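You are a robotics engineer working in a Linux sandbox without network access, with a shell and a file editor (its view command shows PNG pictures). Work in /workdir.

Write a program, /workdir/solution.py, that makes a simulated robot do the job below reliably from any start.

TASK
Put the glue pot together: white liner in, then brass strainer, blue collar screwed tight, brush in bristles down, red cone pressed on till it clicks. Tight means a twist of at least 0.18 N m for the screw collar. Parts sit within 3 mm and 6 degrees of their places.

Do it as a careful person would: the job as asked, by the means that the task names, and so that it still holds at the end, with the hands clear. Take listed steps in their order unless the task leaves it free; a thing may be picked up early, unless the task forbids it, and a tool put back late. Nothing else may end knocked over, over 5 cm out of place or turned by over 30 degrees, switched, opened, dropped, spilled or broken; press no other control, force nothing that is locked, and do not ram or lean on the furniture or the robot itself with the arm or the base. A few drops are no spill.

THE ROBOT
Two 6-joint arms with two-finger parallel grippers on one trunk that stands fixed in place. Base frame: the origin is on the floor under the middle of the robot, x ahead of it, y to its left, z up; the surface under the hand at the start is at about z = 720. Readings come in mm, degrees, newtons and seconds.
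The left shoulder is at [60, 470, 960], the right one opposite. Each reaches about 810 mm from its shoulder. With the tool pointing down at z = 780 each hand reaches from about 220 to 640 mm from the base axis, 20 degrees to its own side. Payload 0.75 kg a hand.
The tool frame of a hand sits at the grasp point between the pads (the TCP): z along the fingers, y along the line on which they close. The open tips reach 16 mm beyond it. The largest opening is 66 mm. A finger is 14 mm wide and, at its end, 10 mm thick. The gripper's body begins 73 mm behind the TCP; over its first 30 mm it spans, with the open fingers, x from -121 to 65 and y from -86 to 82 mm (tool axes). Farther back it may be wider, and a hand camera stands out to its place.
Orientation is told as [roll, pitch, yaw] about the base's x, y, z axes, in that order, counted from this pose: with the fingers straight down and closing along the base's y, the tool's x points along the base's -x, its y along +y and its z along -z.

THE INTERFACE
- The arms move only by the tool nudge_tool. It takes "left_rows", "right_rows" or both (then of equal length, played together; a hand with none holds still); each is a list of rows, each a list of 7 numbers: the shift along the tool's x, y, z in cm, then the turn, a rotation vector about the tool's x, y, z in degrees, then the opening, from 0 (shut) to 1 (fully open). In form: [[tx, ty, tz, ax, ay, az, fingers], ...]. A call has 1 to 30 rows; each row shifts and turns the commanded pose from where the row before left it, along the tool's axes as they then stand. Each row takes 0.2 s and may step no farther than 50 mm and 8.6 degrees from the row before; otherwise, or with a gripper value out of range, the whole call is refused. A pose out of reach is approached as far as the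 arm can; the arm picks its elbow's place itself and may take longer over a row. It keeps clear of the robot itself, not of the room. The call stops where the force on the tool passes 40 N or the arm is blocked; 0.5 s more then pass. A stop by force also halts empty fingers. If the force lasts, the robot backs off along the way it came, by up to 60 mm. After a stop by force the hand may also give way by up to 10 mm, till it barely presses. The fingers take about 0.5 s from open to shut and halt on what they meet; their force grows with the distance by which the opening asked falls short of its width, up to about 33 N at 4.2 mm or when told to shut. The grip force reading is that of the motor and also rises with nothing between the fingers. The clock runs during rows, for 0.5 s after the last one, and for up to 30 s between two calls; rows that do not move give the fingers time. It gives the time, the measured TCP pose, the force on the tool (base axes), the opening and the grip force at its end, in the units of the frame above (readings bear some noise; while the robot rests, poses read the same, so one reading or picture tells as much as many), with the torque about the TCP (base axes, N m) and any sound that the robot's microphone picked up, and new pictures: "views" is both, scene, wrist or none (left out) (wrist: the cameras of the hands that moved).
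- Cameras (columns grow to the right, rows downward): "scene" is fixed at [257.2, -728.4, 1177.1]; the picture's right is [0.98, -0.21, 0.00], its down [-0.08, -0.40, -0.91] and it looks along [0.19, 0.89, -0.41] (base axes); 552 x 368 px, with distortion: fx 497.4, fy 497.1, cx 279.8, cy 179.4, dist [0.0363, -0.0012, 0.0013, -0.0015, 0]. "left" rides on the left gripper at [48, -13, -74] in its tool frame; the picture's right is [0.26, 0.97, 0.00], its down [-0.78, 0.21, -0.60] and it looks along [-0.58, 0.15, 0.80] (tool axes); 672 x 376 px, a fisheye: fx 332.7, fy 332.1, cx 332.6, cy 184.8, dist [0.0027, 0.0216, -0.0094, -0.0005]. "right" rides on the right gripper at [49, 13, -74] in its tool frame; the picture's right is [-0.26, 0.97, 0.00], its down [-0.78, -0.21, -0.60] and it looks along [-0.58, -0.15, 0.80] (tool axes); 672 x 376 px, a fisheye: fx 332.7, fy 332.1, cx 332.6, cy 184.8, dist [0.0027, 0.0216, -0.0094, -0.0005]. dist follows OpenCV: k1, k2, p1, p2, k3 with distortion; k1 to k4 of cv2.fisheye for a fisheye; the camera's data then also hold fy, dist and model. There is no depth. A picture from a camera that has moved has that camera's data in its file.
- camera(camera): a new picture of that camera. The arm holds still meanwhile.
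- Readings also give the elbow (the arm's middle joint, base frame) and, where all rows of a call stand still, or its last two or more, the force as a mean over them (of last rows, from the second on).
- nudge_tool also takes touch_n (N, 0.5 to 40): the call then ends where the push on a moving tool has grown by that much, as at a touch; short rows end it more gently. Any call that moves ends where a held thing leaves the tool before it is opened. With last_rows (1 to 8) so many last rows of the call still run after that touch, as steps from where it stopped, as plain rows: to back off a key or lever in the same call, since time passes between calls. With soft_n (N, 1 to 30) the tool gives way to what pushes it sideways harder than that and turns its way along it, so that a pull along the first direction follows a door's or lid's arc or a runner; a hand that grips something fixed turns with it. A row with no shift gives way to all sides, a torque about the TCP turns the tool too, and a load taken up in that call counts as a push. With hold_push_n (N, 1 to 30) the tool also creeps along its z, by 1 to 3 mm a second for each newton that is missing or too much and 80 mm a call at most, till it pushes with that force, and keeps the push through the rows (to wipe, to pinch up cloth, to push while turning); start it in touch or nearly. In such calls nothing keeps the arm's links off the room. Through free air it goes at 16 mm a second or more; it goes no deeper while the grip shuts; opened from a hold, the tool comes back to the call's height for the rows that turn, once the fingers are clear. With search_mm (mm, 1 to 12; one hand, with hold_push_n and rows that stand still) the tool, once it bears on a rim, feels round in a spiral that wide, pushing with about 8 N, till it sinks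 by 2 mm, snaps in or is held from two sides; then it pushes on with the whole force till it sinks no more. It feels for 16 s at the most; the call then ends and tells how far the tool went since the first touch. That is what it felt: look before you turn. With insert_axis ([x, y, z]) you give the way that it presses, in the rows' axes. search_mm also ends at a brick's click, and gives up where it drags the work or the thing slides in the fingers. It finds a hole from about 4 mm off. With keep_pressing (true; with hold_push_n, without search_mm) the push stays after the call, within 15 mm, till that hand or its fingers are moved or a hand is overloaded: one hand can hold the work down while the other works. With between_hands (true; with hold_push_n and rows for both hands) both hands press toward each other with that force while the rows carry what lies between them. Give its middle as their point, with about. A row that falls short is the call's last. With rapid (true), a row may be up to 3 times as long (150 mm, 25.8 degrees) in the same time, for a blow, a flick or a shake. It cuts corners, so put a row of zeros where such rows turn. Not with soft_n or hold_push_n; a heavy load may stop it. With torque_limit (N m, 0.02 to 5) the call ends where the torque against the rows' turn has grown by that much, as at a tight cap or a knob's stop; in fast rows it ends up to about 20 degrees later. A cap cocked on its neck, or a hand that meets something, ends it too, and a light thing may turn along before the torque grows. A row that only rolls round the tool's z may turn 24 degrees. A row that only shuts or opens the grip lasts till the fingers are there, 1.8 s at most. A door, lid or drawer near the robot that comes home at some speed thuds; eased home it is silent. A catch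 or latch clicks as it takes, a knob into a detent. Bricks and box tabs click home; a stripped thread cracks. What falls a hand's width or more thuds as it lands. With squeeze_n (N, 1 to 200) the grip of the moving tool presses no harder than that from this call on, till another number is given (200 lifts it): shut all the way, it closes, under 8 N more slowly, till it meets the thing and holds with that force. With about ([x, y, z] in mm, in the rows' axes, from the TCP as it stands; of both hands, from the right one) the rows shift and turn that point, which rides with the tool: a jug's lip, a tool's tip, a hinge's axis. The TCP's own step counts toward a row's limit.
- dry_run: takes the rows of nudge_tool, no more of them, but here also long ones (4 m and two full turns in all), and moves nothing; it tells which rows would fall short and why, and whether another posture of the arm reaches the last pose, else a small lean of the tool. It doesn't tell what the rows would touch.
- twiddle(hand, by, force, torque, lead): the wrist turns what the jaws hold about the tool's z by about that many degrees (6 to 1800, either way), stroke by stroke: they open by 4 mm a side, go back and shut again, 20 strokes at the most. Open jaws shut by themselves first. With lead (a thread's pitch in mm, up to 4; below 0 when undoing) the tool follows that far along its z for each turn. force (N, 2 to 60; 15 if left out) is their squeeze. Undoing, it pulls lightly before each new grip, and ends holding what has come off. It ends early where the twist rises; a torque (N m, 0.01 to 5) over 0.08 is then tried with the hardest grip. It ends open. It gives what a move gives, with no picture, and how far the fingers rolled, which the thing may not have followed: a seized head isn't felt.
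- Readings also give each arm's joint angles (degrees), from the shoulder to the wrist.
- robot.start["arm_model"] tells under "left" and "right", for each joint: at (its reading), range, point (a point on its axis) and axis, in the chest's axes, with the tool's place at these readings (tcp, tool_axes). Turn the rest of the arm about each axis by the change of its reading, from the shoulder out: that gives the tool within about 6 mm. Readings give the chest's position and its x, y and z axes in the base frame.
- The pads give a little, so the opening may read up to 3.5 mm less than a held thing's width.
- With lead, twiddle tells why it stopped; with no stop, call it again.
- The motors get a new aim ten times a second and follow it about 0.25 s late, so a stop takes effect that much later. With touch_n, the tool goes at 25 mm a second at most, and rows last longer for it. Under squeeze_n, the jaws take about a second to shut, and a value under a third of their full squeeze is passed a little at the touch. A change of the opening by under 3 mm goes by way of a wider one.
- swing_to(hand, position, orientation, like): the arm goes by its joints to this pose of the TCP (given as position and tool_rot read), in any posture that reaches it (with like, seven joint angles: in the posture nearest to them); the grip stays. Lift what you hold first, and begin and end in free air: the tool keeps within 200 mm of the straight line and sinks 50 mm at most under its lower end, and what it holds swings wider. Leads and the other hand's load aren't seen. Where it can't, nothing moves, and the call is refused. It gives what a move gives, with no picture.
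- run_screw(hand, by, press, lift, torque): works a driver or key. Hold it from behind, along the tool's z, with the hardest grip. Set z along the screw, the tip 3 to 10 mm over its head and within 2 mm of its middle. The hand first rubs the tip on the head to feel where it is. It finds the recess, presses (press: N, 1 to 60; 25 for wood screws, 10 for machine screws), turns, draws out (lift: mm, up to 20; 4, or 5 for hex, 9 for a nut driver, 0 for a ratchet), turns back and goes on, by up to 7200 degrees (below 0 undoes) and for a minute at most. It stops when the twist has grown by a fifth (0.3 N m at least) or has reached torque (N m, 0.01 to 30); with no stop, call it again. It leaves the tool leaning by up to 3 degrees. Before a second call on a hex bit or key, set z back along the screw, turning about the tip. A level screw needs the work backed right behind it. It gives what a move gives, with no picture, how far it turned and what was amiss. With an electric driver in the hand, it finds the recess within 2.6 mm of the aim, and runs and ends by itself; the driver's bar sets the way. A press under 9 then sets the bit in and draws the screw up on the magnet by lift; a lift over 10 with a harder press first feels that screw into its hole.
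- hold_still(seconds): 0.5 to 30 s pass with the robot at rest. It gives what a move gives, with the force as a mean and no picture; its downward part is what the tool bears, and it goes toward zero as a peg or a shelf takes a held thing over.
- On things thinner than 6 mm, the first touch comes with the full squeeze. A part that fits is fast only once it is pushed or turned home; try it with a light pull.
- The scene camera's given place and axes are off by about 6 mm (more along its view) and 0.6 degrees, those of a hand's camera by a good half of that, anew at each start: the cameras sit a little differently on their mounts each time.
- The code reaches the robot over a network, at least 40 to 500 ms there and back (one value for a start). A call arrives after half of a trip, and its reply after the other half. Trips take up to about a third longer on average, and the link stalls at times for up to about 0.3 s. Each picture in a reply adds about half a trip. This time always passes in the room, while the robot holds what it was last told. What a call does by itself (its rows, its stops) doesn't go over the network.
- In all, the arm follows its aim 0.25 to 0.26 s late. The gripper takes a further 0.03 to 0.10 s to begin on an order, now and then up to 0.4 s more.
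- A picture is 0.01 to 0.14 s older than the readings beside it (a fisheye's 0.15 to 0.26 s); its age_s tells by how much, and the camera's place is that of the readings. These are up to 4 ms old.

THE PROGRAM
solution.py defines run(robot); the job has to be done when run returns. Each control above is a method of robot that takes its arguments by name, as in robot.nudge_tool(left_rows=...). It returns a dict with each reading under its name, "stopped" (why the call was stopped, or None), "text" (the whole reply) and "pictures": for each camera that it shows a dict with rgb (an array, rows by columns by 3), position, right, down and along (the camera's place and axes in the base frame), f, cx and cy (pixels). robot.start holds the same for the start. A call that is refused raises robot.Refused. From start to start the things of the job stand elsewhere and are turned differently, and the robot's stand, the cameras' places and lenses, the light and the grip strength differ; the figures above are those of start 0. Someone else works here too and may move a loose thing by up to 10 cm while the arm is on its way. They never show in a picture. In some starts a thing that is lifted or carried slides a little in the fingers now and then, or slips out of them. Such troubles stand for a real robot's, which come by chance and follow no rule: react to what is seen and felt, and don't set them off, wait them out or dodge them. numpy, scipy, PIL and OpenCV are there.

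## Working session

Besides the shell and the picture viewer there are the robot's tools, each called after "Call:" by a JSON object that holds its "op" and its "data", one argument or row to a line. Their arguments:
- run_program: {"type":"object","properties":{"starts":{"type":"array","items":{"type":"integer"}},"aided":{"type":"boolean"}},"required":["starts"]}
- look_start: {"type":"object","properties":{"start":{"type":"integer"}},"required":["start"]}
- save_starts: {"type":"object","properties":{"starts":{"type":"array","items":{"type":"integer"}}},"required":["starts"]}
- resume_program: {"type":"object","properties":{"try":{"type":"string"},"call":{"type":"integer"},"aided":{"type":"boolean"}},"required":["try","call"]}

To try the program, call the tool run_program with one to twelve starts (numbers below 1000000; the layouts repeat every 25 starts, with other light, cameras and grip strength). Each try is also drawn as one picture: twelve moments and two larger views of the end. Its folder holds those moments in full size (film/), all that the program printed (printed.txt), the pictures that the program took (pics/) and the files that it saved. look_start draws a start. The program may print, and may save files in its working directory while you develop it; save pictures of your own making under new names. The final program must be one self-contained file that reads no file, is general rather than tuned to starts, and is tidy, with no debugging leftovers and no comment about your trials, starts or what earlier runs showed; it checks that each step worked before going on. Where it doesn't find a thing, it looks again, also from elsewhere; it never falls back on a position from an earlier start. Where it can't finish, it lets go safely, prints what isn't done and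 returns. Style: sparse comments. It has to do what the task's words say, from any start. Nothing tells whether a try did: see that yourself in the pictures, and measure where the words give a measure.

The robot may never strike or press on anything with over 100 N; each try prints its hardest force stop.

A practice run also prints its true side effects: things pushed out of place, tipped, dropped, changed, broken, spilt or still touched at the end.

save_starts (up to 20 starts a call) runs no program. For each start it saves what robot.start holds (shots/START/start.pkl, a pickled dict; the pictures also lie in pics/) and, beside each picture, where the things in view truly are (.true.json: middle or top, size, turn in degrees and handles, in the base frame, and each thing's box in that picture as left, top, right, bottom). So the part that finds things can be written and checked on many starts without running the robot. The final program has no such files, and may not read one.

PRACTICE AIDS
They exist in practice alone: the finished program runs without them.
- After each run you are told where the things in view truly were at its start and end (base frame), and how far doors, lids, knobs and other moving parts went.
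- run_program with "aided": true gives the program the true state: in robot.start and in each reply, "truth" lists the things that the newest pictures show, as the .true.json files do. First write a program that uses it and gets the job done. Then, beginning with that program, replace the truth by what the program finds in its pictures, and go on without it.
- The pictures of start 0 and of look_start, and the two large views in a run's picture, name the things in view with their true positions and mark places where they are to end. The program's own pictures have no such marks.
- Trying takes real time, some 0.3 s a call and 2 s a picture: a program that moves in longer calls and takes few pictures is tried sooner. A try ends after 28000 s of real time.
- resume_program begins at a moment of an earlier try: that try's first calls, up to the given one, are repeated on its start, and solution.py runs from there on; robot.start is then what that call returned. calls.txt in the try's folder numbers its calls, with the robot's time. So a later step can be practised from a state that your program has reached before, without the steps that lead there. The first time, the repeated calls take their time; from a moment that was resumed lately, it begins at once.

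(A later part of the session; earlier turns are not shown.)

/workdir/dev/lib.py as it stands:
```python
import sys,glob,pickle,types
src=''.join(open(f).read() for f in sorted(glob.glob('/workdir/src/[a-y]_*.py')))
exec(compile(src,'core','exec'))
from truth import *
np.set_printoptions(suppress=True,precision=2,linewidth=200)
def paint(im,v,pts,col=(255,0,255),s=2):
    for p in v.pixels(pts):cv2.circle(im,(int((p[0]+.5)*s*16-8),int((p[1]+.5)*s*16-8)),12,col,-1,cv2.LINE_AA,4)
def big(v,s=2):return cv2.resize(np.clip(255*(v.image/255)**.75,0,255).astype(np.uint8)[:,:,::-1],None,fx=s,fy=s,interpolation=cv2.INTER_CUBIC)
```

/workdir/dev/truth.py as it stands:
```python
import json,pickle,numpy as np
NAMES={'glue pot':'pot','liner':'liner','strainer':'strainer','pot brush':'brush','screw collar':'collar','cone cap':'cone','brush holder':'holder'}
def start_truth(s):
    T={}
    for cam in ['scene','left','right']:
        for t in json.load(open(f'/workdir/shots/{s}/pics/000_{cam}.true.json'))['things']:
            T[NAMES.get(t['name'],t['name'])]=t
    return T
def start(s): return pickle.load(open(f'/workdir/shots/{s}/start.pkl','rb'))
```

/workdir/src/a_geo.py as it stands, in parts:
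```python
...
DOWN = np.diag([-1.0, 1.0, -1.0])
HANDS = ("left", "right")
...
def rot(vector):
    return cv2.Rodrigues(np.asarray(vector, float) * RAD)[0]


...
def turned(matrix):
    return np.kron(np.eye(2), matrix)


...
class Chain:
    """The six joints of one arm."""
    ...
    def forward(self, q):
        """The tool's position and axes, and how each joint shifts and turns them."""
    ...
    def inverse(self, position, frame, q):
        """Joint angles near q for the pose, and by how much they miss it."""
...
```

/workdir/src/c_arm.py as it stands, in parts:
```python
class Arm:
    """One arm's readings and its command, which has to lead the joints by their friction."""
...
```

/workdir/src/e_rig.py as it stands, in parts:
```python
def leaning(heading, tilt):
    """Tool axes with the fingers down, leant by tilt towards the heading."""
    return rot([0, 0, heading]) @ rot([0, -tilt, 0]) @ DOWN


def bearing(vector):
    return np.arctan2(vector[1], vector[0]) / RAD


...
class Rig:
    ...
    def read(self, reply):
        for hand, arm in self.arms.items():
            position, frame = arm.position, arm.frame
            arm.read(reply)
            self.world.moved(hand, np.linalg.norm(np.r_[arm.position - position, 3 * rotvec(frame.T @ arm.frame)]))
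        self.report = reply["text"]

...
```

Call:
{"op": "run_program", "data": {
  "starts": [0,1],
  "aided": true
}}

```text
start 0: the program ran to its end; ended at 265 s after 128 calls; force stops 0; side effects: none; picture: runs/008_start0/film.png
truly, at the start (base frame, mm): glue pot middle [457.0, -91.0, 759.0], turned -86.0 degrees; liner middle [526.0, 185.0, 755.0], turned -6.0 degrees; strainer middle [539.0, 60.0, 755.0], turned -27.0 degrees; pot brush middle [414.0, 47.0, 777.0], turned 87.0 degrees; screw collar middle [444.0, -239.0, 740.0], turned 71.0 degrees; cone cap middle [533.0, -221.0, 748.0], turned 46.0 degrees; brush holder middle [592.0, -60.0, 749.0], turned -90.0 degrees; gluer switch middle [682.0, 205.0, 831.0], turned to -45.0 degrees (shut -45.0, open 45.0); belt switch middle [682.0, 262.0, 831.0], turned to -45.0 degrees (shut -45.0, open 45.0); belt speed dial middle [682.0, 319.0, 831.0], turned to -45.0 degrees (shut -45.0, open 45.0)
truly, at the end (base frame, mm): glue pot middle [457.0, -91.0, 759.0], turned -86.0 degrees; strainer middle [456.0, -91.0, 781.0], turned -17.0 degrees; pot brush middle [414.0, 47.0, 777.0], turned 87.0 degrees; screw collar middle [457.0, -91.0, 816.0], turned 75.0 degrees; cone cap middle [533.0, -221.0, 748.0], turned 46.0 degrees; brush holder middle [592.0, -60.0, 749.0], turned -90.0 degrees; heater switch middle [682.0, 376.0, 831.0], turned to -45.0 degrees (shut -45.0, open 45.0); temperature dial middle [682.0, 433.0, 831.0], turned to 0.0 degrees (shut -45.0, open 45.0); belt speed dial middle [682.0, 319.0, 831.0], turned to -45.0 degrees (shut -45.0, open 45.0); belt switch middle [682.0, 262.0, 831.0], turned to -45.0 degrees (shut -45.0, open 45.0); gluer switch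 middle [682.0, 205.0, 831.0], turned to -45.0 degrees (shut -45.0, open 45.0)
truly, parts that move: gluer switch turns from -45 (shut) to 45 (open) degrees: -45 at the start, -45 to -45 on the way, -45 at the end; belt switch turns from -45 (shut) to 45 (open) degrees: -45 at the start, -45 to -45 on the way, -45 at the end; belt speed dial turns from -45 (shut) to 45 (open) degrees: -45 at the start, -45 to -45 on the way, -45 at the end; heater switch turns from -45 (shut) to 45 (open) degrees: -45 at the start, -45 to -45 on the way, -45 at the end; temperature dial turns from -45 (shut) to 45 (open) degrees: 0 at the start, 0 to 0 on the way, 0 at the end
) r:con(103,0.99,0.8) r:hol(93,0.76,1.6) l:col(62,0.88,2.1) l:pot(131,0.82,0.9) l:lin(29,0.89,2.5) l:str(26,0.65,1.8) l:bru(78,0.86,1.6) l:hol(76,0.89,1.4)
        pot*[455.3 -89.5 720.4][0.1 0.1] T[ 1.7 -1.6  0.1]t0y-86 | lin*[455.  -89.8 737.3][ 0.1 -0.2] at[-0.3 -0.3 17. ] T[ 1.9 -2.1  0.5]t0y-79 | str*[454.7 -89.6 746.8][-0.4 -0.3] at[-0.6 -0.2 26.4] T[ 1.5 -2.2 -0.5]t0y-18 | col*[455.2 -90.1 820.7][0.1 0.3] in[ 2.7 -0.2 27. ][ -0.2  -0.1 -57.3] pot[ -0.   -0.6 100.4] T[ 1.7 -1.9  0.5]t0y75
#122 t254.1 nudge r n8 {'touch_n': 10} p[458.6 -89.5 834.7] F[1.7 0.7 4.4] Tz0.0 op58.1/32.1 
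    see #123 r:col(611,0.77,0.4) r:pot(143,0.94,1.9) r:bru(38,0.95,2.4) r:con(111,0.99,1.3) r:hol(124,0.85,1.2) l:col(58,0.82,1.2) l:pot(138,0.81,0.4) l:bru(78,0.87,1.9) l:hol(76,0.88,1.1)
        pot*[455.3 -89.5 720.3][0.1 0.1] T[ 1.7 -1.6  0.2]t0y-86 | lin?[455.  -89.7 737.3][ 0.1 -0.2] at[-0.3 -0.3 16.9] T[ 1.9 -2.2 -0.5]t0y-79 | str?[454.7 -89.6 746.7][-0.4 -0.3] at[-0.6 -0.2 26.4] T[ 1.5 -2.2 -0.4]t0y-17 | col*[454.7 -88.4 805.4][-0.1  0.2] in[ 2.7 -0.1 27. ][ -0.1  -0.1 -57.3] pot[-0.6  1.  85.1] T[ 2.4 -1.6 -0.2]t0y75
#124 t257.9 nudge r n4 {'touch_n': 10} p[459.3 -90.3 824.7] F[1.2 1.2 2.7] Tz0.0 op58.1/32.4 
    see #125 r:col(613,0.76,1.7) r:pot(143,0.92,1.4) r:bru(32,0.93,2.1) r:con(112,0.99,0.9) r:hol(145,0.86,1.7) l:col(58,0.91,1.1) l:pot(121,0.78,0.8) l:bru(78,0.85,1.8) l:hol(76,0.86,1.0)
        pot*[455.3 -89.5 720.4][0.1 0.1] T[ 1.7 -1.6  0.1]t0y-86 | lin?[455.  -89.7 737.3][ 0.1 -0.2] at[-0.3 -0.3 17. ] T[ 1.9 -1.2 -0.5]t0y-79 | str?[454.8 -89.6 746.8][-0.4 -0.3] at[-0.6 -0.2 26.4] T[ 1.5 -1.2 -0.5]t0y-17 | col*[455.2 -89.2 796.9][0.2 0.6] in[ 2.8 -0.1 27. ][ -0.4  -0.1 -57.3] pot[-0.   0.2 76.6] T[ 1.7 -2.   0.3]t1y75
#126 t261.5 nudge r n2  p[459.3 -90.4 823.3] F[4.1 3.6 0.6] Tz0.03 op65.8/0.1 
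#127 t264.0 nudge r n9  p[459.4 -89.9 877. ] F[-1.9 -2.  -4.8] Tz0.0 op65.8/0.0 
    see #128 r:pot(95,0.93,1.0) r:col(403,0.83,1.8) r:bru(80,0.96,1.0) r:con(96,1.00,1.2) r:hol(175,0.90,1.2) l:pot(121,0.82,1.2) l:col(98,0.89,0.9) l:bru(78,0.86,1.7) l:hol(76,0.85,1.2) s:pot(159,0.84,0.9) s:col(116,0.87,1.0) s:bru(64,0.97,2.4) s:con(52,1.00,1.7) s:hol(84,0.88,0.9)
        pot*[455.2 -89.5 720.4][0.1 0.1] T[ 1.8 -1.6  0.1]t0y-86 | lin?[454.9 -89.7 737.3][ 0.1 -0.2] at[-0.3 -0.3 17. ] | str?[454.7 -89.6 746.8][-0.4 -0.3] at[-0.6 -0.2 26.4] T[ 1.6 -1.2 -0.5]t0y-17 | col*[455.2 -89.4 795.8][-0.3  0.1] at[-0.1 -0.  75.4] T[ 2.  -1.7  0.4]t0y75
real 401 cpu 54 calls 128

start 1: the program ran to its end; ended at 253 s after 115 calls; force stops 0; side effects: none; picture: runs/008_start1/film.png
truly, at the start (base frame, mm): glue pot middle [359.0, 35.0, 759.0], turned -81.0 degrees; liner middle [495.0, 143.0, 755.0], turned -8.0 degrees; strainer middle [436.0, 223.0, 755.0], turned -126.0 degrees; pot brush middle [329.0, -109.0, 777.0], turned -15.0 degrees; screw collar middle [492.0, -49.0, 740.0], turned -70.0 degrees; cone cap middle [403.0, -137.0, 748.0], turned -76.0 degrees; gluer switch middle [582.0, 305.0, 831.0], turned to -45.0 degrees (shut -45.0, open 45.0); belt switch middle [582.0, 362.0, 831.0], turned to -45.0 degrees (shut -45.0, open 45.0); belt speed dial middle [582.0, 419.0, 831.0], turned to -45.0 degrees (shut -45.0, open 45.0); heater switch middle [582.0, 476.0, 831.0], turned to -45.0 degrees (shut -45.0, open 45.0); brush holder middle [492.0, 40.0, 749.0], turned -90.0 degrees; temperature dial middle [582.0, 533.0, 831.0], turned to 0.0 degrees (shut -45.0, open 45.0)
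truly, at the end (base frame, mm): glue pot middle [358.0, 35.0, 759.0], turned -80.0 degrees; liner middle [358.0, 35.0, 772.0], turned -22.0 degrees; strainer middle [288.0, 100.0, 742.0], turned 44.0 degrees; pot brush middle [329.0, -109.0, 777.0], turned -15.0 degrees; screw collar middle [358.0, 35.0, 816.0], turned -59.0 degrees; cone cap middle [403.0, -137.0, 748.0], turned -76.0 degrees; brush holder middle [492.0, 40.0, 749.0], turned -90.0 degrees; belt switch middle [582.0, 362.0, 831.0], turned to -45.0 degrees (shut -45.0, open 45.0); belt speed dial middle [582.0, 419.0, 831.0], turned to -45.0 degrees (shut -45.0, open 45.0); gluer switch middle [582.0, 305.0, 831.0], turned to -45.0 degrees (shut -45.0, open 45.0); heater switch middle [582.0, 476.0, 831.0], turned to -45.0 degrees (shut -45.0, open 45.0); temperature dial middle [582.0, 533.0, 831.0], turned to 0.0 degrees (shut -45.0, open 45.0)
truly, parts that move: gluer switch turns from -45 (shut) to 45 (open) degrees: -45 at the start, -45 to -45 on the way, -45 at the end; belt switch turns from -45 (shut) to 45 (open) degrees: -45 at the start, -45 to -45 on the way, -45 at the end; belt speed dial turns from -45 (shut) to 45 (open) degrees: -45 at the start, -45 to -45 on the way, -45 at the end; heater switch turns from -45 (shut) to 45 (open) degrees: -45 at the start, -45 to -45 on the way, -45 at the end; temperature dial turns from -45 (shut) to 45 (open) degrees: 0 at the start, 0 to 0 on the way, 0 at the end
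 41.5 848.8] F[ 2.7  5.  -3.3] Tz0.0 op58.5/26.1 
    settled 1.49
    see #108 r:col(613,0.67,0.3) r:pot(104,0.80,1.2) r:hol(74,0.95,1.8) l:col(116,0.85,1.4) l:pot(200,0.78,1.7) l:lin(43,0.79,1.8) l:hol(94,0.90,1.3)
        pot*[354.6  37.8 722.3][-0.1  0.2] T[ 3.4 -2.9 -1.8]t0y-80 | lin*[354.6  37.8 729.1][-0.1 -0. ] at[-0.  -0.   6.8] T[ 3.5 -2.8  7.7]t0y-21 | str?[354.   38.2 748.1][-1.2  0.9] at[-0.6  0.3 25.8] T[-65.3  61.3 -40.8]t84y44 | col*[355.6  39.3 823.7][-0.2  0. ] in[ 7.8  0.  28. ][-15.   -0.1 -55.3] pot[  0.9   1.5 101.4] T[ 4.5 -2.3 -1.5]t1y-59
#109 t241.0 nudge r n8 {'touch_n': 10} p[357.3  41.2 835.2] F[1.2 3.4 7. ] Tz-0.02 op58.5/26.3 
    see #110 r:col(612,0.66,1.6) r:pot(125,0.82,2.1) r:lin(30,0.92,1.9) r:hol(66,1.00,1.4) l:col(115,0.80,1.0) l:pot(197,0.76,1.6) l:lin(32,0.82,2.0) l:bru(31,0.89,1.5) l:hol(94,0.87,1.0)
        pot*[354.8  37.8 722.4][-0.1  0.2] T[ 3.3 -3.  -1.9]t0y-80 | lin*[354.8  37.8 729.2][-0.2 -0.1] at[ 0.  -0.1  6.8] T[ 3.3 -2.8  8.6]t0y-21 | str?[354.2  38.2 748.2][-1.2  0.9] at[-0.6  0.3 25.8] T[-65.4  61.2 -40.9]t84y44 | col*[356.   39.4 809.7][0.  0.3] in[ 7.8  0.  28.1][-15.3  -0.1 -55.2] pot[ 1.2  1.6 87.3] T[ 4.  -2.5 -1.5]t0y-60
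#111 t245.0 nudge r n4 {'touch_n': 10} p[355.6  41.8 826.9] F[2.  3.  4.1] Tz-0.03 op58.5/26.2 
    see #112 r:pot(121,0.66,1.9) r:hol(60,1.00,1.5) l:col(116,0.73,4.1) l:pot(168,0.76,1.4) l:bru(31,0.91,2.2) l:hol(94,0.87,0.5)
        pot*[354.8  37.8 722.5][-0.1  0.2] T[ 3.3 -2.9 -2. ]t0y-80 | lin?[354.8  37.8 729.3][-0.1 -0.1] at[ 0.  -0.   6.8] T[ 3.3 -2.7  7.5]t0y-22 | str?[354.2  38.2 748.3][-1.2  0.9] at[-0.6  0.3 25.8] T[-65.4  61.3 -40.9]t84y44 | col*[354.9  40.3 801.2][-0.1  0.4] in[ 7.8  0.  28.2][-15.6  -0.1 -55.1] pot[ 0.1  2.5 78.7] T[ 3.2 -3.4 -1. ]t6y-60
#113 t248.6 nudge r n2  p[354.8  41.6 825.1] F[2.1 2.7 3. ] Tz-0.01 op65.9/0.0 
#114 t251.2 nudge r n9  p[355.   43.5 877.1] F[-0.4 -1.2 -5.1] Tz0.03 op65.9/0.1 
    see #115 r:hol(134,0.95,1.6) l:pot(148,0.71,0.8) l:col(125,0.89,1.4) l:bru(40,0.92,2.1) l:con(30,0.98,1.4) l:hol(94,0.88,1.4) s:pot(153,0.90,1.6) s:col(113,0.90,0.6) s:bru(78,0.94,3.1) s:con(50,1.00,1.6) s:hol(79,0.93,1.0)
        pot*[354.8  37.8 722.6][-0.1  0.2] T[ 3.2 -2.9 -2.1]t0y-80 | lin?[354.8  37.8 729.4][-0.2 -0.1] at[ 0.  -0.   6.8] T[ 3.3 -2.8  7.4]t0y-22 | str?[354.2  38.2 748.4][-1.2  0.9] at[-0.6  0.3 25.8] T[-65.5  61.3 -41. ]t84y44 | col*[354.9  38.  797.9][-0.   0.2] at[ 0.1  0.  75.3] T[ 3.1 -3.1 -1.7]t0y-59
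real 390 cpu 51 calls 115
```

```bash
cd /workdir; grep -v "^    see\|^        pot" runs/008_start1/printed.txt | cut -c1-200 | head -90; grep "^        pot" runs/008_start1/printed.txt | sed -n 7,26p | cut -c1-330
```

```text
#1 t8.5 nudge l n13  p[ 336.8  297.1 1057. ] F[-7.6  3.6 -3.5] Tz0.03 op65.9/0.0 
#3 t13.4 nudge l n15  p[373.4 195.8 994. ] F[ 8.7 -5.6  1.5] Tz0.03 op65.9/0.0 
cam before [ 45.6  -9.  -74.7]
cam after [ 46.3 -12.5 -69.4]
#5 t23.5 nudge l n18  p[368.2 365.8 996. ] F[ 7.7 -0.9  0.2] Tz0.0 op65.9/0.0 
#7 t28.9 nudge r n15  p[ 333.3 -301.6 1044.2] F[9.4 5.1 0.9] Tz-0.08 op66.1/0.0 
#9 t33.9 nudge r n15  p[ 372.  -200.1  992.1] F[8.7 7.5 2.4] Tz-0.02 op66.1/0.0 
cam before [ 43.7  11.9 -75.1]
cam after [ 44.6  13.3 -73.3]
#11 t43.6 nudge r n18  p[ 361.  -374.9  984.3] F[7.8 1.9 1.3] Tz0.0 op66.1/0.1 
PLAN liner ('left', -40, 0)
#13 t51.4 nudge l n25  p[498.4 140.6 837. ] F[-9.   7.6  0.5] Tz-0.03 op65.9/0.0 
#15 t54.6 nudge l n5  p[495.7 141.1 817.1] F[ 2.  -0.9  3. ] Tz-0.01 op65.9/0.0 
    settled 0.37
#17 t57.2 nudge l n2  p[494.8 141.7 810.2] F[-4.1  3.6  3.2] Tz-0.04 op65.9/0.1 
#18 t58.6 nudge l n3  p[495.7 140.8 810.4] F[ 9.6 -6.8 -2.8] Tz-0.05 op65.9/0.0 
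    settled 0.41
#19 t60.1 nudge l n4  p[496.5 140.3 797.4] F[-0.2  0.2  3.4] Tz0.02 op65.9/0.1 
    settled 0.65
    settled 0.44
#21 t63.5 nudge l n2  p[496.3 140.8 796.4] F[-2.9  1.6  5.7] Tz-0.01 op49.6/26.1 
#23 t66.9 nudge l n6  p[497.1 139.3 823.1] F[ 0.7  0.3 -5.2] Tz0.03 op49.6/26.1 
#25 t71.8 nudge l n12  p[354.4  31.7 894.2] F[ 2.6 -1.9 -4. ] Tz0.02 op49.6/25.8 
#27 t76.2 nudge l n4  p[360.   29.6 884.3] F[0.  0.5 2.6] Tz0.01 op49.6/26.0 
#28 t77.6 nudge l n3  p[359.6  28.6 884.6] F[ 3.8 -5.3 -1.3] Tz0.02 op49.6/25.9 
#29 t79.0 nudge l n3  p[358.9  28.6 885.6] F[ 7.2 -9.9 -2.7] Tz-0.01 op49.6/25.8 
#30 t80.2 nudge l n2  p[358.7  28.6 885.8] F[ 7.3 -8.1 -2.3] Tz-0.06 op49.6/26.1 
#31 t81.5 nudge l n3  p[357.7  31.  886.1] F[  7.5 -11.2  -0.8] Tz0.04 op49.6/26.2 
    settled 1.61
#33 t86.1 nudge l n3  p[359.4  29.7 881.7] F[ 0.7 -2.1  3.1] Tz-0.05 op49.6/25.7 
#34 t87.5 nudge l n3  p[358.3  29.2 881. ] F[-7.6  9.5 -2.1] Tz-0.02 op49.6/25.7 
#35 t88.9 nudge l n3  p[358.4  30.  878.1] F[ 1.7 -1.7  1.5] Tz-0.04 op49.6/26.5 
    settled 0.50
#37 t93.0 nudge l n6 {'touch_n': 10} p[358.7  28.9 867.3] F[0.2 1.1 3.8] Tz-0.03 op49.6/25.7 
#39 t97.9 nudge l n13 {'touch_n': 10} p[359.6  28.  845.7] F[-2.   2.6 -2.3] Tz0.03 op49.6/25.9 ["stopped in row 9 (left hand): the force on the tool changed by as much as was asked; the commanded pos
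#41 t101.5 nudge l n2  p[359.7  28.  845.9] F[ 0.1 -0.4 -0.3] Tz0.02 op65.5/0.1 
#42 t104.1 nudge l n9  p[361.7  25.  908.2] F[ 0.1  0.3 -4.6] Tz0.01 op65.5/0.1 
PLAN strainer ('left', -30, 0)
#44 t111.2 nudge l n17  p[433.5 221.4 836.6] F[ 8.4 -4.8 -2.6] Tz-0.06 op65.5/0.1 
#46 t114.4 nudge l n5  p[437.8 221.4 819.3] F[-5.1  3.3  1.4] Tz0.0 op65.5/0.0 
#47 t115.7 nudge l n3  p[436.5 222.1 817.6] F[-6.5  4.   1.4] Tz0.04 op65.5/0.0 
    settled 1.83
#49 t118.5 nudge l n3  p[439.2 220.3 815.9] F[-3.5  2.1  2.9] Tz-0.04 op65.5/0.1 
#50 t119.9 nudge l n3  p[439.2 220.4 814.4] F[-2.8  2.2  1.9] Tz-0.03 op65.5/0.1 
#51 t121.3 nudge l n3  p[434.9 223.1 811.3] F[ 0.7 -1.3  2.2] Tz0.01 op65.5/0.0 
#52 t122.6 nudge l n3  p[437.1 220.7 812.2] F[-6.9  4.   1.8] Tz0.04 op65.5/0.0 
    settled 0.69
#53 t124.2 nudge l n4  p[435.8 222.3 799.4] F[ 1.3 -0.9  2.8] Tz-0.06 op65.5/0.2 
#54 t125.6 nudge l n3  p[437.8 221.2 799.3] F[-7.3  4.6  1.1] Tz-0.06 op65.5/0.1 
    settled 0.28
    settled 0.56
#56 t128.8 nudge l n2  p[438.8 220.6 799.5] F[-1.   0.9  3.6] Tz-0.04 op48.1/26.5 
#58 t132.3 nudge l n6  p[436.7 220.7 822.3] F[-0.5 -0.2 -5.1] Tz-0.01 op48.1/25.8 
#60 t138.4 nudge l n18  p[359.4  34.3 911.5] F[-6.6 11.1 -2.1] Tz-0.02 op47.2/24.2 
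#62 t142.9 nudge l n4  p[358.4  33.8 896.7] F[ 2.  -1.1  2.7] Tz-0.04 op47.2/24.1 
#63 t144.3 nudge l n3  p[358.1  34.4 896.2] F[-8.5  9.7 -1.4] Tz0.01 op47.2/24.6 
#64 t145.7 nudge l n3  p[358.2  34.9 892.8] F[ 7.  -8.7 -1.1] Tz-0.02 op47.2/24.2 
#65 t147.1 nudge l n3  p[359.7  32.8 899. ] F[ 2.4 -2.5 -2.7] Tz-0.02 op47.2/24.2 
#66 t148.5 nudge l n3  p[359.8  32.4 898. ] F[ 5.9 -7.3 -1.5] Tz0.05 op47.2/23.4 
    settled 2.72
#68 t153.5 nudge l n3  p[357.9  32.3 887.2] F[-2.6  4.2  1.8] Tz0.01 op47.2/24.0 
#69 t154.9 nudge l n3  p[357.4  34.2 888. ] F[ 6.1 -8.  -2.3] Tz0.02 op47.2/23.8 
#70 t156.3 nudge l n3  p[359.   31.8 894.3] F[ 1.7 -1.4 -3. ] Tz0.0 op47.2/23.7 
#71 t157.7 nudge l n3  p[359.1  32.6 892.1] F[ 8.  -9.7 -0.5] Tz-0.03 op47.2/24.1 
#72 t158.9 nudge l n2  p[359.   32.7 892.2] F[ 7.3 -9.4 -0.7] Tz0.0 op47.2/24.5 
    settled 2.18
#74 t165.0 nudge l n7 {'touch_n': 10} p[358.7  35.8 875.5] F[-0.2 -0.3  2.2] Tz-0.01 op47.2/24.2 
#76 t170.9 nudge l n13 {'touch_n': 10} p[360.7  31.8 837.8] F[ 3.6 -4.1  7.4] Tz-0.04 op47.1/23.8 
#78 t174.6 nudge l n2  p[358.7  33.6 830. ] F[ 0.  -0.7  2.4] Tz-0.05 op65.5/0.1 
#79 t177.2 nudge l n9  p[355.9  32.4 878.3] F[ 0.7  0.5 -4.8] Tz0.01 op65.5/0.1 
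PLAN collar ('right', 50, 15)
#81 t186.0 nudge l n23  p[365.2 365.2 993.2] F[ 7.2 -1.3  1. ] Tz0.0 op65.5/0.0 
#82 t192.1 nudge r n26  p[478.1 -55.5 802.8] F[-7.5 -8.3  1.4] Tz0.0 op66.1/0.2 
#84 t195.4 nudge r n5  p[489.4 -42.5 783.5] F[-10.5 -10.3   2.1] Tz0.06 op66.1/0.0 
#85 t196.8 nudge r n3  p[489.9 -42.3 783.9] F[ 8.4  8.6 -3. ] Tz-0.02 op66.1/0.0 
#86 t198.0 nudge r n2  p[490.  -43.6 783.3] F[11.7 11.9 -3.3] Tz0.0 op66.1/0.1 
    settled 1.18
#88 t200.8 nudge r n3  p[491.3 -44.6 778.3] F[-8.6 -8.4  2.4] Tz-0.03 op66.1/0.0 
#89 t202.2 nudge r n3  p[489.3 -43.1 779.2] F[11.  10.7 -4.5] Tz0.03 op66.1/0.1 
#90 t203.6 nudge r n3  p[490.2 -44.1 779.5] F[ 9.8  9.  -3.5] Tz0.0 op66.1/0.1 
    settled 0.13
#91 t205.6 nudge r n6  p[490.1 -44.9 748.6] F[-8.8 -9.6  3.1] Tz0.06 op66.1/0.1 
    settled 0.84
    settled 0.28
#93 t208.4 nudge r n2  p[490.6 -43.7 748.9] F[-5.8 -6.   2.8] Tz0.01 op58.5/26.1 
#95 t212.0 nudge r n6  p[489.7 -44.5 770.8] F[ 7.6  8.1 -5.1] Tz0.01 op58.5/25.9 
#97 t217.6 nudge r n15  p[357.9  39.9 869.8] F[ 3.5  4.3 -2.6] Tz0.0 op58.5/26.2 
#99 t222.5 nudge r n5  p[354.7  41.8 853.2] F[1.9 3.3 3.2] Tz0.0 op58.5/25.5 
#100 t223.9 nudge r n3  p[355.4  40.1 852.5] F[ -7.2 -10.6  -0.4] Tz0.01 op58.5/25.5 
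#101 t225.3 nudge r n3  p[356.7  41.3 853. ] F[-4.3 -7.6  0.7] Tz-0.04 op58.5/26.6 
        pot*[353.5  36.2 720.4][-0.  0.] T[ 5.5 -1.2  0.1]t0y-81 | lin*[489.7 145.6 720.3][-0.   0.1] T[ 5.3 -2.7 -0.5]t0y-8
        pot*[353.7  36.1 720.4][-0.  0.] T[ 5.3 -1.1  0.1]t0y-81 | lin*[489.9 145.5 720.3][-0.   0.1] T[ 5.1 -2.6 -0.5]t0y-8
        pot*[353.7  36.2 720.5][-0. -0.] T[ 5.4 -1.2 -0. ]t0y-81 | lin*[489.7 145.2 720. ][0.2 0.4] in[ 2.7 -0.2 73.5][  0.4   0.3 -57.3] T[ 5.2 -2.5  0.8]t0y-8
        pot*[353.5  36.2 720.5][-0. -0.] T[ 5.5 -1.2 -0. ]t0y-81 | lin*[491.  143.9 746.8][-0.1  0.3] in[ 2.8 -0.  73.8][  0.3   0.1 -57.3] T[ 5.1 -2.1 -1. ]t0y-8
        pot*[354.7  35.6 720.8][-0. -0.] T[ 4.3 -0.6 -0.3]t0y-81 | lin*[351.7  38.6 817.7][-0.2 -0.9] in[ 2.6  0.1 74.2][  0.3  -0.1 -57.3] pot[-3.   3.  96.8] T[ 4.4 -2.1 -0.9]t1y-28
        pot*[354.6  35.6 720.9][-0. -0.] T[ 4.4 -0.6 -0.4]t0y-81 | lin*[354.8  37.2 808.9][-0.2 -0.2] in[ 2.6  0.1 74.2][  0.2  -0.1 -57.3] pot[ 0.2  1.5 88.1] T[ 4.4 -1.  -0.1]t1y-28
        pot*[354.4  35.6 721. ][ 0.  -0.1] T[ 4.6 -0.6 -0.5]t0y-81 | lin*[355.   35.6 800.5][-0.   0.1] in[ 2.6  0.2 74.2][  0.3  -0.1 -57.3] pot[ 0.6 -0.  79.5] T[ 5.  -1.6 -0.7]t0y-28
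        pot*[354.3  35.5 721. ][ 0.  -0.1] T[ 4.7 -0.5 -0.5]t0y-81 | lin*[355.   34.5 789.5][ 0.  -0.3] in[ 2.9  0.2 74.2][ -0.   -0.2 -57.3] pot[ 0.8 -1.  68.5] T[ 4.9 -1.4  0.4]t1y-28
        pot*[354.4  35.4 721.3][ 0. -0.] T[ 4.6 -0.4 -0.8]t0y-81 | lin*[356.4  32.4 768.3][-0.4  0.1] in[ 2.9  0.2 74.3][ -0.2  -0.2 -57.3] pot[ 2.  -3.1 46.9] T[ 3.9  0.6 -0.5]t3y-27
        pot*[354.3  35.4 721.2][ 0. -0.] T[ 4.7 -0.4 -0.7]t0y-81 | lin?[354.3  35.4 737.7][ 0. -0.] at[ 0.   0.  16.5] T[ 5.7 -2.4 30.1]t3y-27
        pot*[355.   35.6 721.8][ 0. -0.] T[ 4.  -0.5 -1.3]t0y-81 | lin?[355.   35.6 738.3][ 0. -0.] at[ 0.   0.  16.5] T[ 5.  -2.5 29.5]t3y-27 | str*[432.7 223.6 721.4][ 0. -0.] T[ 3.3 -0.6 -1.1]t0y-126
        pot*[355.1  36.6 722. ][0. 0.] T[ 3.8 -1.6 -1.5]t0y-81 | lin?[355.2  36.6 738.5][0. 0.] at[ 0.   0.  16.5] T[ 4.8 -3.6 29.3]t3y-27 | str*[432.7 223.7 721.6][ 0. -0.] T[ 3.3 -0.6 -1.3]t0y-126
        pot*[354.9  37.1 722. ][0. 0.] T[ 4.  -2.1 -1.5]t0y-81 | lin?[354.9  37.1 738.5][0. 0.] at[ 0.   0.  16.5] T[ 5.  -4.1 29.3]t3y-27 | str*[432.7 223.8 721.5][ 0.  -0.1] T[ 3.3 -0.8 -1.2]t0y-126
        pot*[355.   37.6 722.1][0. 0.] T[ 4.  -2.6 -1.6]t0y-81 | lin?[355.   37.6 738.6][0. 0.] at[ 0.   0.  16.5] T[ 5.  -4.6 29.2]t3y-27 | str*[433.3 223.5 721. ][-0.2 -0.5] in[ 4.   0.1 76.2][ -0.3  -0.2 -57.3] T[ 3.8 -1.2 -0.7]t0y-127
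        pot*[355.2  37.7 722.2][0.  0.1] T[ 3.8 -2.8 -1.7]t0y-81 | lin?[355.2  37.8 738.7][0.  0.1] at[ 0.   0.  16.5] T[ 4.8 -4.8 29.1]t3y-27 | str*[431.3 224.2 744.5][ 0.3 -0.6] in[ 4.1  0.1 76.2][ -0.3  -0.2 -57.3] T[ 3.5 -0.8 -1.2]t0y-127
        pot*[354.3  37.6 722. ][0.  0.1] T[ 3.7 -2.6 -1.5]t0y-80 | lin*[354.3  37.5 729.4][ 0.1 -0.1] at[ 0.1 -0.1  7.4] T[ 2.6 -3.4 37.4]t5y-20 | str?[356.4  39.4 833.3][-0.2 -0.1] in[ 4.1  0.1 76.2][ -0.3  -0.2 -57.3] pot[  2.2   1.9 111.4] T[-1.3 16.6  4. ]t35y-166
        pot*[354.   37.5 721.9][0.  0.1] T[ 4.  -2.5 -1.4]t0y-80 | lin?[354.1  37.4 729.5][ 0.2 -0.1] at[ 0.1 -0.1  7.6] T[ 2.8 -2.3  8.3]t0y-20 | str?[356.8  37.3 819.6][-0.4  0.1] in[ 4.1  0.1 76.2][ -0.3  -0.1 -57.3] pot[ 2.8 -0.1 97.7] T[-3.5 18.6  6.7]t41y-165
        pot*[353.8  37.5 721.9][0.  0.1] T[ 4.1 -2.5 -1.4]t0y-80 | lin*[353.8  37.3 729.3][-0.  -0.3] at[-0.  -0.1  7.4] T[ 3.2 -2.1  8.5]t0y-20 | str?[356.2  38.  813.8][-0.5 -0.2] in[ 4.1  0.1 76.2][ -0.3  -0.1 -57.3] pot[ 2.4  0.5 91.9] T[-2.9 19.1  6.5]t41y-165
        pot*[353.7  37.4 721.9][0.  0.1] T[ 4.3 -2.5 -1.4]t0y-80 | lin*[353.6  37.3 729.3][-0.2 -0.4] at[-0.1 -0.2  7.4] T[ 3.5 -2.   8.5]t0y-20 | str?[355.6  41.8 796.8][-0.4 -0.7] in[ 4.1  0.1 76.2][ -0.3  -0.1 -57.3] pot[ 1.9  4.4 74.9] T[-3.4 18.6  6.5]t41y-165
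        pot*[353.6  37.4 721.8][0.  0.1] T[ 4.4 -2.5 -1.3]t0y-80 | lin*[353.5  37.3 729.1][-0.1 -0.5] at[-0.1 -0.2  7.3] T[ 4.5 -2.   8.7]t0y-22 | str?[358.1  36.4 758.9][-1.2  0.5] in[ 4.1  0.1 76.2][ -0.3  -0.2 -57.3] pot[ 4.5 -1.  37. ] T[-11.4  27.3  31.4]t88y-150
```

```bash
cd /workdir/dev; cat > lag.py <<'E'
from lib import *
def lags(run):
    L=pickle.load(open(f'../runs/{run}/log.pkl','rb'));st=L[0][2]
    arms={h:Arm(h,st) for h in HANDS};cmd={h:(a.position.copy(),a.frame.copy(),a.q.copy()) for h,a in arms.items()};out=[]
    for n,(m,kw,r) in enumerate(L):
        if not n or m!='nudge_tool':continue
        for h,a in arms.items():
            q0=a.q;a.read(r);rows=kw.get(h+'_rows')
            if not rows:continue
            p,R,q=cmd[h];qs=[q]
            for row in rows:
                p=p+R@np.array(row[:3])*10;R=R@rot(row[3:6]);q=a.chain.inverse(p,R,q)[0];qs.append(q)
            cmd[h]=(p,R,q)
            out.append(dict(n=n,h=h,q0=q0,q=a.q,qs=np.array(qs),stop=r['stopped'],F=r[h+'_wrist_force'],chain=a.chain,kw=kw))
    return out
if __name__=='__main__':
  for e in lags(sys.argv[1]):
    if e['h']==sys.argv[2] and int(sys.argv[3])<=e['n']<=int(sys.argv[4]):
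        J=e['chain'].forward(e['q'])[2]
        print(f"{e['n']:3d}",'dc',e['qs'][-1]-e['qs'][0],'dq',e['q']-e['q0'],'lag',e['qs'][-1]-e['q'],'STOP' if e['stop'] else '')
E
python lag.py 008_start1 left 13 39 | sed 's/  */ /g'; python lag.py 008_start1 right 82 109 | sed 's/  */ /g'
```

```text
 13 dc [ 29.28 55.45 -53.23 -17.25 -0.41 85.66] dq [ 29.42 54.32 -52.72 -17.52 -0.5 85.8 ] lag [ 0.18 0.59 -0.61 0.07 0.08 0.29] 
 14 dc [0. 0. 0. 0. 0. 0.] dq [ 0.01 -0.03 0.07 -0. -0.13 0. ] lag [ 0.16 0.63 -0.68 0.08 0.21 0.28] 
 15 dc [ 0.2 1.22 2.68 0. -2.87 0. ] dq [ 0.14 1.34 1.45 -0.01 -2.29 -0.04] lag [ 0.23 0.51 0.55 0.09 -0.37 0.32] 
 16 dc [0. 0. 0. 0. 0. 0.] dq [ 0. -0.02 0.11 0. -0.1 -0.01] lag [ 0.22 0.52 0.44 0.08 -0.28 0.33] 
 17 dc [-0. 0.39 0.24 -0. -0.7 0. ] dq [-0.01 0.66 0.04 0.03 -0.3 -0.04] lag [ 0.23 0.25 0.63 0.05 -0.67 0.37] 
 18 dc [ 0. -2.5 0.08 -0. -0.28 0. ] dq [ 0.03 0.03 -0.09 -0.01 -0.25 0.11] lag [ 0.2 -2.27 0.8 0.06 -0.71 0.26] 
 19 dc [-0. 3.78 0.42 0. -1.6 -0. ] dq [-0.01 1.35 0.05 0.05 -1.4 -0.04] lag [ 0.21 0.16 1.17 0.01 -0.9 0.3 ] 
 20 dc [0. 0. 0. 0. 0. 0.] dq [-0. 0.01 0.07 0. -0.08 -0.01] lag [ 0.21 0.15 1.1 0.01 -0.82 0.31] 
 21 dc [0. 0. 0. 0. 0. 0.] dq [ 0.01 -0.01 0.13 -0.1 -0.11 -0.06] lag [ 0.2 0.16 0.97 0.11 -0.71 0.37] 
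 22 dc [0. 0. 0. 0. 0. 0.] dq [0. 0. 0. 0. 0. 0.] lag [ 0.2 0.16 0.97 0.11 -0.71 0.37] 
 23 dc [ 0. -4.51 -2.48 -0. 3.95 0. ] dq [ 0.05 -2.02 -1.53 -0.02 3.44 0.32] lag [ 0.16 -2.32 0.02 0.13 -0.2 0.04] 
 24 dc [0. 0. 0. 0. 0. 0.] dq [ 0.01 -0.08 0.03 -0. -0.05 0.01] lag [ 0.14 -2.24 -0.01 0.13 -0.15 0.03] 
 25 dc [18.99 -8.26 1.08 -0.27 8.31 -0.82] dq [19.08 -8.26 1.3 -0.65 8.14 -0.52] lag [ 0.05 -2.24 -0.23 0.51 0.02 -0.26] 
 26 dc [0. 0. 0. 0. 0. 0.] dq [ 0.01 -0.06 0.01 -0. -0.05 -0.09] lag [ 0.04 -2.18 -0.24 0.51 0.07 -0.18] 
 27 dc [-0.58 3.39 0.99 0.58 -2.34 -0.46] dq [-0.48 1.07 0.12 0.33 -1.88 -0.39] lag [-0.07 0.14 0.63 0.76 -0.39 -0.24] 
 28 dc [ 0.37 -2.56 0.08 0. -0.12 0. ] dq [ 0.06 -0.03 0. 0.1 -0.16 -0.18] lag [ 0.24 -2.39 0.71 0.66 -0.35 -0.06] 
 29 dc [ 0. -0.01 -0.02 0. 0.54 -0. ] dq [ 0.06 -0.15 0.07 -0. 0.07 0.07] lag [ 0.18 -2.26 0.61 0.66 0.12 -0.13] 
 30 dc [ 0. -0.03 -0.05 0. 0.08 -0. ] dq [ 0.02 -0.04 0.03 -0. 0.01 0.02] lag [ 0.16 -2.25 0.53 0.66 0.19 -0.15] 
 31 dc [-0.34 -0. 0. -0. -0. 0. ] dq [-0.07 -0.36 0.59 0.01 0.08 -0.06] lag [-0.12 -1.89 -0.05 0.66 0.11 -0.09] 
 32 dc [0. 0. 0. 0. 0. 0.] dq [-0.01 -0.04 0.06 0. -0.01 -0.01] lag [-0.1 -1.85 -0.11 0.66 0.12 -0.07] 
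 33 dc [-0.07 2.82 0.56 0.12 -1.43 -0. ] dq [-0.12 0.28 0.4 0.22 -1.27 -0.18] lag [-0.04 0.7 0.05 0.56 -0.03 0.11] 
 34 dc [ 0.34 -0. -1.05 -0. 0.59 -0. ] dq [ 0.12 0.3 -0.42 -0. 0.51 0.07] lag [ 0.17 0.39 -0.58 0.56 0.04 0.04] 
 35 dc [-0.34 -0. 1.06 0. -0.54 0. ] dq [-0.1 0.02 0.54 0.12 -0.57 0.03] lag [-0.07 0.37 -0.06 0.45 0.07 0.02] 
 36 dc [0. 0. 0. 0. 0. 0.] dq [-0. 0.05 -0.02 0. 0.08 0. ] lag [-0.07 0.32 -0.03 0.44 -0.01 0.02] 
 37 dc [ 0.33 0.88 1.07 0. -1.83 -0. ] dq [ 0.08 1.01 0.23 -0.07 -1.14 0.01] lag [ 0.18 0.19 0.81 0.52 -0.7 0.01] 
 38 dc [0. 0. 0. 0. 0. 0.] dq [ 0.01 0.04 -0.01 0. -0.03 0. ] lag [ 0.17 0.16 0.81 0.52 -0.67 0. ] 
 39 dc [-0.37 3.15 3.07 0.08 -6.69 0. ] dq [ 0.02 1.1 2.25 -0.02 -4.17 0.19] lag [-0.22 2.21 1.64 0.63 -3.18 -0.19] STOP
 82 dc [ 38.83 56.45 -48.47 -20.64 -22.35 84.9 ] dq [ 39.07 56.16 -48.93 -20.54 -21.79 84.78] lag [ 0.31 -0.14 0.49 -0.94 -0.89 0.81] 
 83 dc [0. 0. 0. 0. 0. 0.] dq [-0.01 -0.01 -0.01 0.05 -0.09 -0.13] lag [ 0.31 -0.13 0.5 -0.99 -0.8 0.94] 
 84 dc [ 0.16 5.56 -6.85 -0.2 1.7 0.09] dq [ 0.19 5.55 -6.92 -0.32 1.45 0.36] lag [ 0.28 -0.12 0.57 -0.88 -0.56 0.66] 
 85 dc [-0.33 -2.85 1.23 -0.08 -0.7 0. ] dq [ 0. 0.01 -0.09 -0.09 -0.02 0.36] lag [-0.06 -2.98 1.88 -0.86 -1.24 0.31] 
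 86 dc [ 0. -0.02 -0. -0. 0.02 -0. ] dq [-0.09 -0.34 0.87 -0.04 -0.84 -0.13] lag [ 0.03 -2.66 1.01 -0.82 -0.39 0.44] 
 87 dc [0. 0. 0. 0. 0. 0.] dq [ 0. -0.05 0.06 -0. -0.01 0. ] lag [ 0.03 -2.61 0.95 -0.82 -0.38 0.44] 
 88 dc [-0. 3.36 -1.13 -0.03 -0.37 -0. ] dq [-0.07 0.7 -0.36 -0.32 -0.18 -0.06] lag [ 0.1 0.05 0.17 -0.53 -0.57 0.49] 
 89 dc [ 0.39 -2.76 1.01 0.4 -0.05 0. ] dq [ 0.15 -0.22 0.26 0.35 -0.11 -0.08] lag [ 0.35 -2.49 0.92 -0.47 -0.5 0.57] 
 90 dc [-0.34 -0. 0. -0.4 -0. -0. ] dq [-0.11 -0.04 0.02 -0.07 0.03 0.23] lag [ 0.11 -2.45 0.9 -0.8 -0.53 0.35] 
 91 dc [-0. 5.92 -1.04 0. -3.13 0. ] dq [-0.06 3.45 -0.58 -0. -2.37 0.07] lag [ 0.17 0.02 0.44 -0.8 -1.29 0.27] 
 92 dc [0. 0. 0. 0. 0. 0.] dq [ 0. 0. -0.01 0.01 -0.09 0. ] lag [ 0.17 0.02 0.45 -0.81 -1.2 0.27] 
 93 dc [0. 0. 0. 0. 0. 0.] dq [ 0.11 -0.03 0.09 -0.28 -0.37 0.31] lag [ 0.06 0.05 0.36 -0.53 -0.82 -0.03] 
 94 dc [0. 0. 0. 0. 0. 0.] dq [-0. 0.03 -0.06 0. 0.03 -0. ] lag [ 0.06 0.02 0.42 -0.53 -0.86 -0.03] 
 95 dc [ 0. -5.29 0.74 -0. 3.23 -0. ] dq [ 0.05 -2.53 0.47 -0.11 2.25 0.06] lag [ 0.01 -2.74 0.7 -0.42 0.12 -0.1 ] 
 96 dc [0. 0. 0. 0. 0. 0.] dq [-0.01 -0.05 0.03 0. 0.02 -0.01] lag [ 0.02 -2.7 0.67 -0.42 0.11 -0.09] 
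 97 dc [ 16. -11.27 2.46 -1.6 8.22 6.57] dq [ 15.54 -11.83 2.9 -1.65 8.38 6.18] lag [ 0.49 -2.14 0.22 -0.38 -0.04 0.3 ] 
 98 dc [0. 0. 0. 0. 0. 0.] dq [ 0.04 -0.04 0.02 -0.01 0.02 0.05] lag [ 0.45 -2.1 0.2 -0.36 -0.07 0.26] 
 99 dc [ 0.05 3.71 1.41 0.24 -2.42 0. ] dq [ 0.3 1.19 1.16 -0.01 -2.34 0.22] lag [ 0.2 0.42 0.45 -0.11 -0.15 0.04] 
100 dc [-0.33 0.05 -1.09 0.04 0.62 -0. ] dq [-0.23 0.19 -0.35 0.35 0.73 -0.45] lag [ 0.1 0.28 -0.29 -0.42 -0.26 0.49] 
101 dc [-0. 0. -0. -0.4 -0.58 -0. ] dq [ 0. 0. 0. -0.23 -0.5 0.06] lag [ 0.1 0.28 -0.29 -0.59 -0.35 0.43] 
102 dc [0. 0. 0. 0. 0. 0.] dq [-0.01 0.05 -0.12 0.01 0.07 -0.01] lag [ 0.1 0.22 -0.17 -0.6 -0.41 0.44] 
103 dc [ 0. 0.39 1.47 0. -0.76 0. ] dq [-0.04 0.06 1.09 -0.03 -1.15 0.04] lag [ 0.15 0.55 0.21 -0.56 -0.02 0.4 ] 
104 dc [ 0.35 0. -1.13 0. 0.62 -0. ] dq [ 0.22 0.39 -0.88 -0.17 0.7 0.27] lag [ 0.28 0.16 -0.04 -0.4 -0.1 0.14] 
105 dc [-0.34 -2.68 1.1 0.33 -0.55 0. ] dq [-0.13 -0. -0.14 0.05 0.13 -0.16] lag [ 0.07 -2.53 1.2 -0.11 -0.78 0.3 ] 
106 dc [-0. 0. -0. 0. 0. -0.] dq [-0.01 -0.02 -0.05 0.01 0.06 -0.02] lag [ 0.08 -2.51 1.24 -0.12 -0.85 0.32] 
107 dc [0. 0. 0. 0. 0. 0.] dq [-0.03 -0.06 0.1 0.13 -0.15 -0.09] lag [ 0.11 -2.45 1.14 -0.25 -0.69 0.41] 
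108 dc [0. 0. 0. 0. 0. 0.] dq [ 0. -0.02 -0.02 0. 0.04 -0. ] lag [ 0.11 -2.43 1.16 -0.25 -0.74 0.41] 
109 dc [-0. 3.72 0.7 0. -1.8 -0. ] dq [-0.08 1.06 0.81 0.04 -1.87 0.09] lag [ 0.19 0.23 1.05 -0.28 -0.66 0.32] 
```

```bash
cd /workdir/dev; cat > h4.py <<'E'
from lib import *
L=pickle.load(open('../runs/006_start0/log.pkl','rb'));st=start(0)
C=Chain(st['arm_model']['right'],np.array(st['chest position']))
R=[e for e in L if e['tag']=='ramp']
for seg in (R[3:8]+R[28:36],R[12:24],R[39:44]+R[65:72],R[50:60]):
    lag=np.array([e['qc']-e['q'] for e in seg]);res=lag-lag.mean(0);print('mean',lag.mean(0),'sd',res.std(0))
    out=[]
    for e,r in zip(seg,res):
        p,F,J=C.forward(e['q']);A=leaning(bearing(p-C.shoulder),0)@DOWN;out.append(turned(A.T)@J@r)
    out=np.array(out);print('cart sd',out.std(0));print(np.corrcoef(res.T).round(1))
    print(out[:12].T)
E
python h4.py
```

```text
mean [ 0.12  0.75 -0.52  0.17  0.22  0.15] sd [0.11 0.11 0.17 0.15 0.19 0.2 ]
cart sd [0.37 0.53 0.71 0.13 0.13 0.14]
[[ 1.   0.1  0.4 -0.8 -0.3  0.6]
 [ 0.1  1.  -0.6  0.   0.5  0.2]
 [ 0.4 -0.6  1.  -0.5 -0.9  0.1]
 [-0.8  0.  -0.5  1.   0.5 -0.7]
 [-0.3  0.5 -0.9  0.5  1.  -0.1]
 [ 0.6  0.2  0.1 -0.7 -0.1  1. ]]
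[[ 0.06  0.43  0.75  0.28 -0.08 -0.28 -0.44 -0.4  -0.61  0.05  0.03 -0.01]
 [-0.5  -1.05 -0.79  0.01  0.3  -0.09 -0.49  0.33  0.43  0.6   0.51  0.66]
 [ 0.2   0.64  1.09  0.54  0.71  0.53 -1.38 -0.08  0.12 -0.97 -0.95 -0.33]
 [-0.14  0.23  0.06  0.14  0.04  0.03 -0.12 -0.1  -0.09 -0.19 -0.09  0.19]
 [-0.09  0.03 -0.21  0.15 -0.17  0.17 -0.06  0.02 -0.18  0.23  0.04  0.06]
 [-0.11 -0.21  0.07 -0.22  0.19  0.16  0.16 -0.11  0.04  0.08 -0.16  0.13]]
mean [-0.26 -1.33  0.32 -0.29 -0.2  -0.06] sd [0.1  0.19 0.25 0.14 0.18 0.23]
cart sd [0.77 0.51 0.56 0.11 0.11 0.15]
[[ 1.  -0.1  0.2 -0.7 -0.2  0.7]
 [-0.1  1.  -0.9  0.   0.7  0.3]
 [ 0.2 -0.9  1.  -0.2 -0.9 -0.2]
 [-0.7  0.  -0.2  1.   0.3 -0.6]
 [-0.2  0.7 -0.9  0.3  1.  -0.1]
 [ 0.7  0.3 -0.2 -0.6 -0.1  1. ]]
[[-1.51 -1.27 -0.78  0.49  0.12  0.51  0.42 -0.16  1.12  0.7   0.49 -0.01]
 [ 0.34 -0.35 -0.47 -0.33  0.32 -0.4   0.36  0.07 -0.45 -0.64  1.18  0.39]
 [ 0.34  0.04 -0.46  0.45  1.27  0.1  -0.27  0.27 -1.18 -0.23 -0.17 -0.01]
 [-0.14  0.09 -0.17  0.05 -0.04  0.06 -0.04  0.23 -0.1   0.07 -0.07  0.07]
 [-0.04 -0.18  0.    0.19 -0.22  0.09 -0.09  0.05  0.07  0.04 -0.01  0.08]
 [ 0.27 -0.09  0.13 -0.12  0.03  0.19  0.05  0.16 -0.19 -0.08 -0.2  -0.17]]
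mean [ 0.17  0.48 -0.17  0.11 -0.03  0.21] sd [0.07 0.17 0.41 0.14 0.3  0.18]
cart sd [0.51 0.72 0.91 0.14 0.13 0.15]
[[ 1.  -0.1  0.2 -0.2 -0.2  0.6]
 [-0.1  1.  -0.9  0.3  0.9 -0.3]
 [ 0.2 -0.9  1.  -0.3 -1.   0.3]
 [-0.2  0.3 -0.3  1.   0.2 -0.1]
 [-0.2  0.9 -1.   0.2  1.  -0.3]
 [ 0.6 -0.3  0.3 -0.1 -0.3  1. ]]
[[ 0.54  0.22  0.08 -0.27 -0.37 -1.15 -0.71  0.34  0.6   0.24  0.34  0.27]
 [-0.09 -0.7  -0.22 -0.03  0.81 -0.48 -0.68 -0.78 -0.51  0.06  1.47  1.16]
 [ 1.3   0.58  0.08 -1.11 -0.77 -2.08 -0.31  0.78  0.28  0.6  -0.16  0.8 ]
 [ 0.17 -0.33  0.07  0.09  0.04 -0.11 -0.13  0.03  0.07 -0.08  0.04  0.17]
 [ 0.05 -0.09 -0.16  0.19 -0.14  0.2   0.09 -0.22 -0.01  0.1  -0.08  0.05]
 [ 0.18  0.23  0.22  0.21 -0.19 -0.06 -0.15 -0.11 -0.08 -0.05 -0.09 -0.12]]
mean [-0.13 -2.43  1.31 -0.29 -0.87 -0.05] sd [0.07 0.22 0.36 0.1  0.28 0.19]
cart sd [0.28 0.57 1.01 0.09 0.14 0.19]
[[ 1.   0.2 -0.3 -0.5  0.4  0.2]
 [ 0.2  1.  -0.9 -0.3  0.8  0.5]
 [-0.3 -0.9  1.   0.3 -1.  -0.3]
 [-0.5 -0.3  0.3  1.  -0.4 -0.6]
 [ 0.4  0.8 -1.  -0.4  1.   0.2]
 [ 0.2  0.5 -0.3 -0.6  0.2  1. ]]
[[-0.56  0.16  0.12  0.07  0.08 -0.21  0.21  0.35  0.24 -0.38]
 [ 0.36  0.83  0.92 -0.4   0.01 -0.41 -0.54 -0.41  0.41 -0.75]
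 [ 0.77 -0.55  0.45 -0.33  1.71  0.97 -0.06 -0.76 -0.05 -2.12]
 [-0.1  -0.12  0.14  0.1  -0.04  0.1  -0.09 -0.07  0.06  0.06]
 [-0.03  0.16 -0.04  0.17 -0.21 -0.17  0.15  0.11 -0.12 -0.05]
 [ 0.12  0.18  0.16  0.13  0.11  0.21 -0.3  -0.29 -0.16 -0.13]]
```

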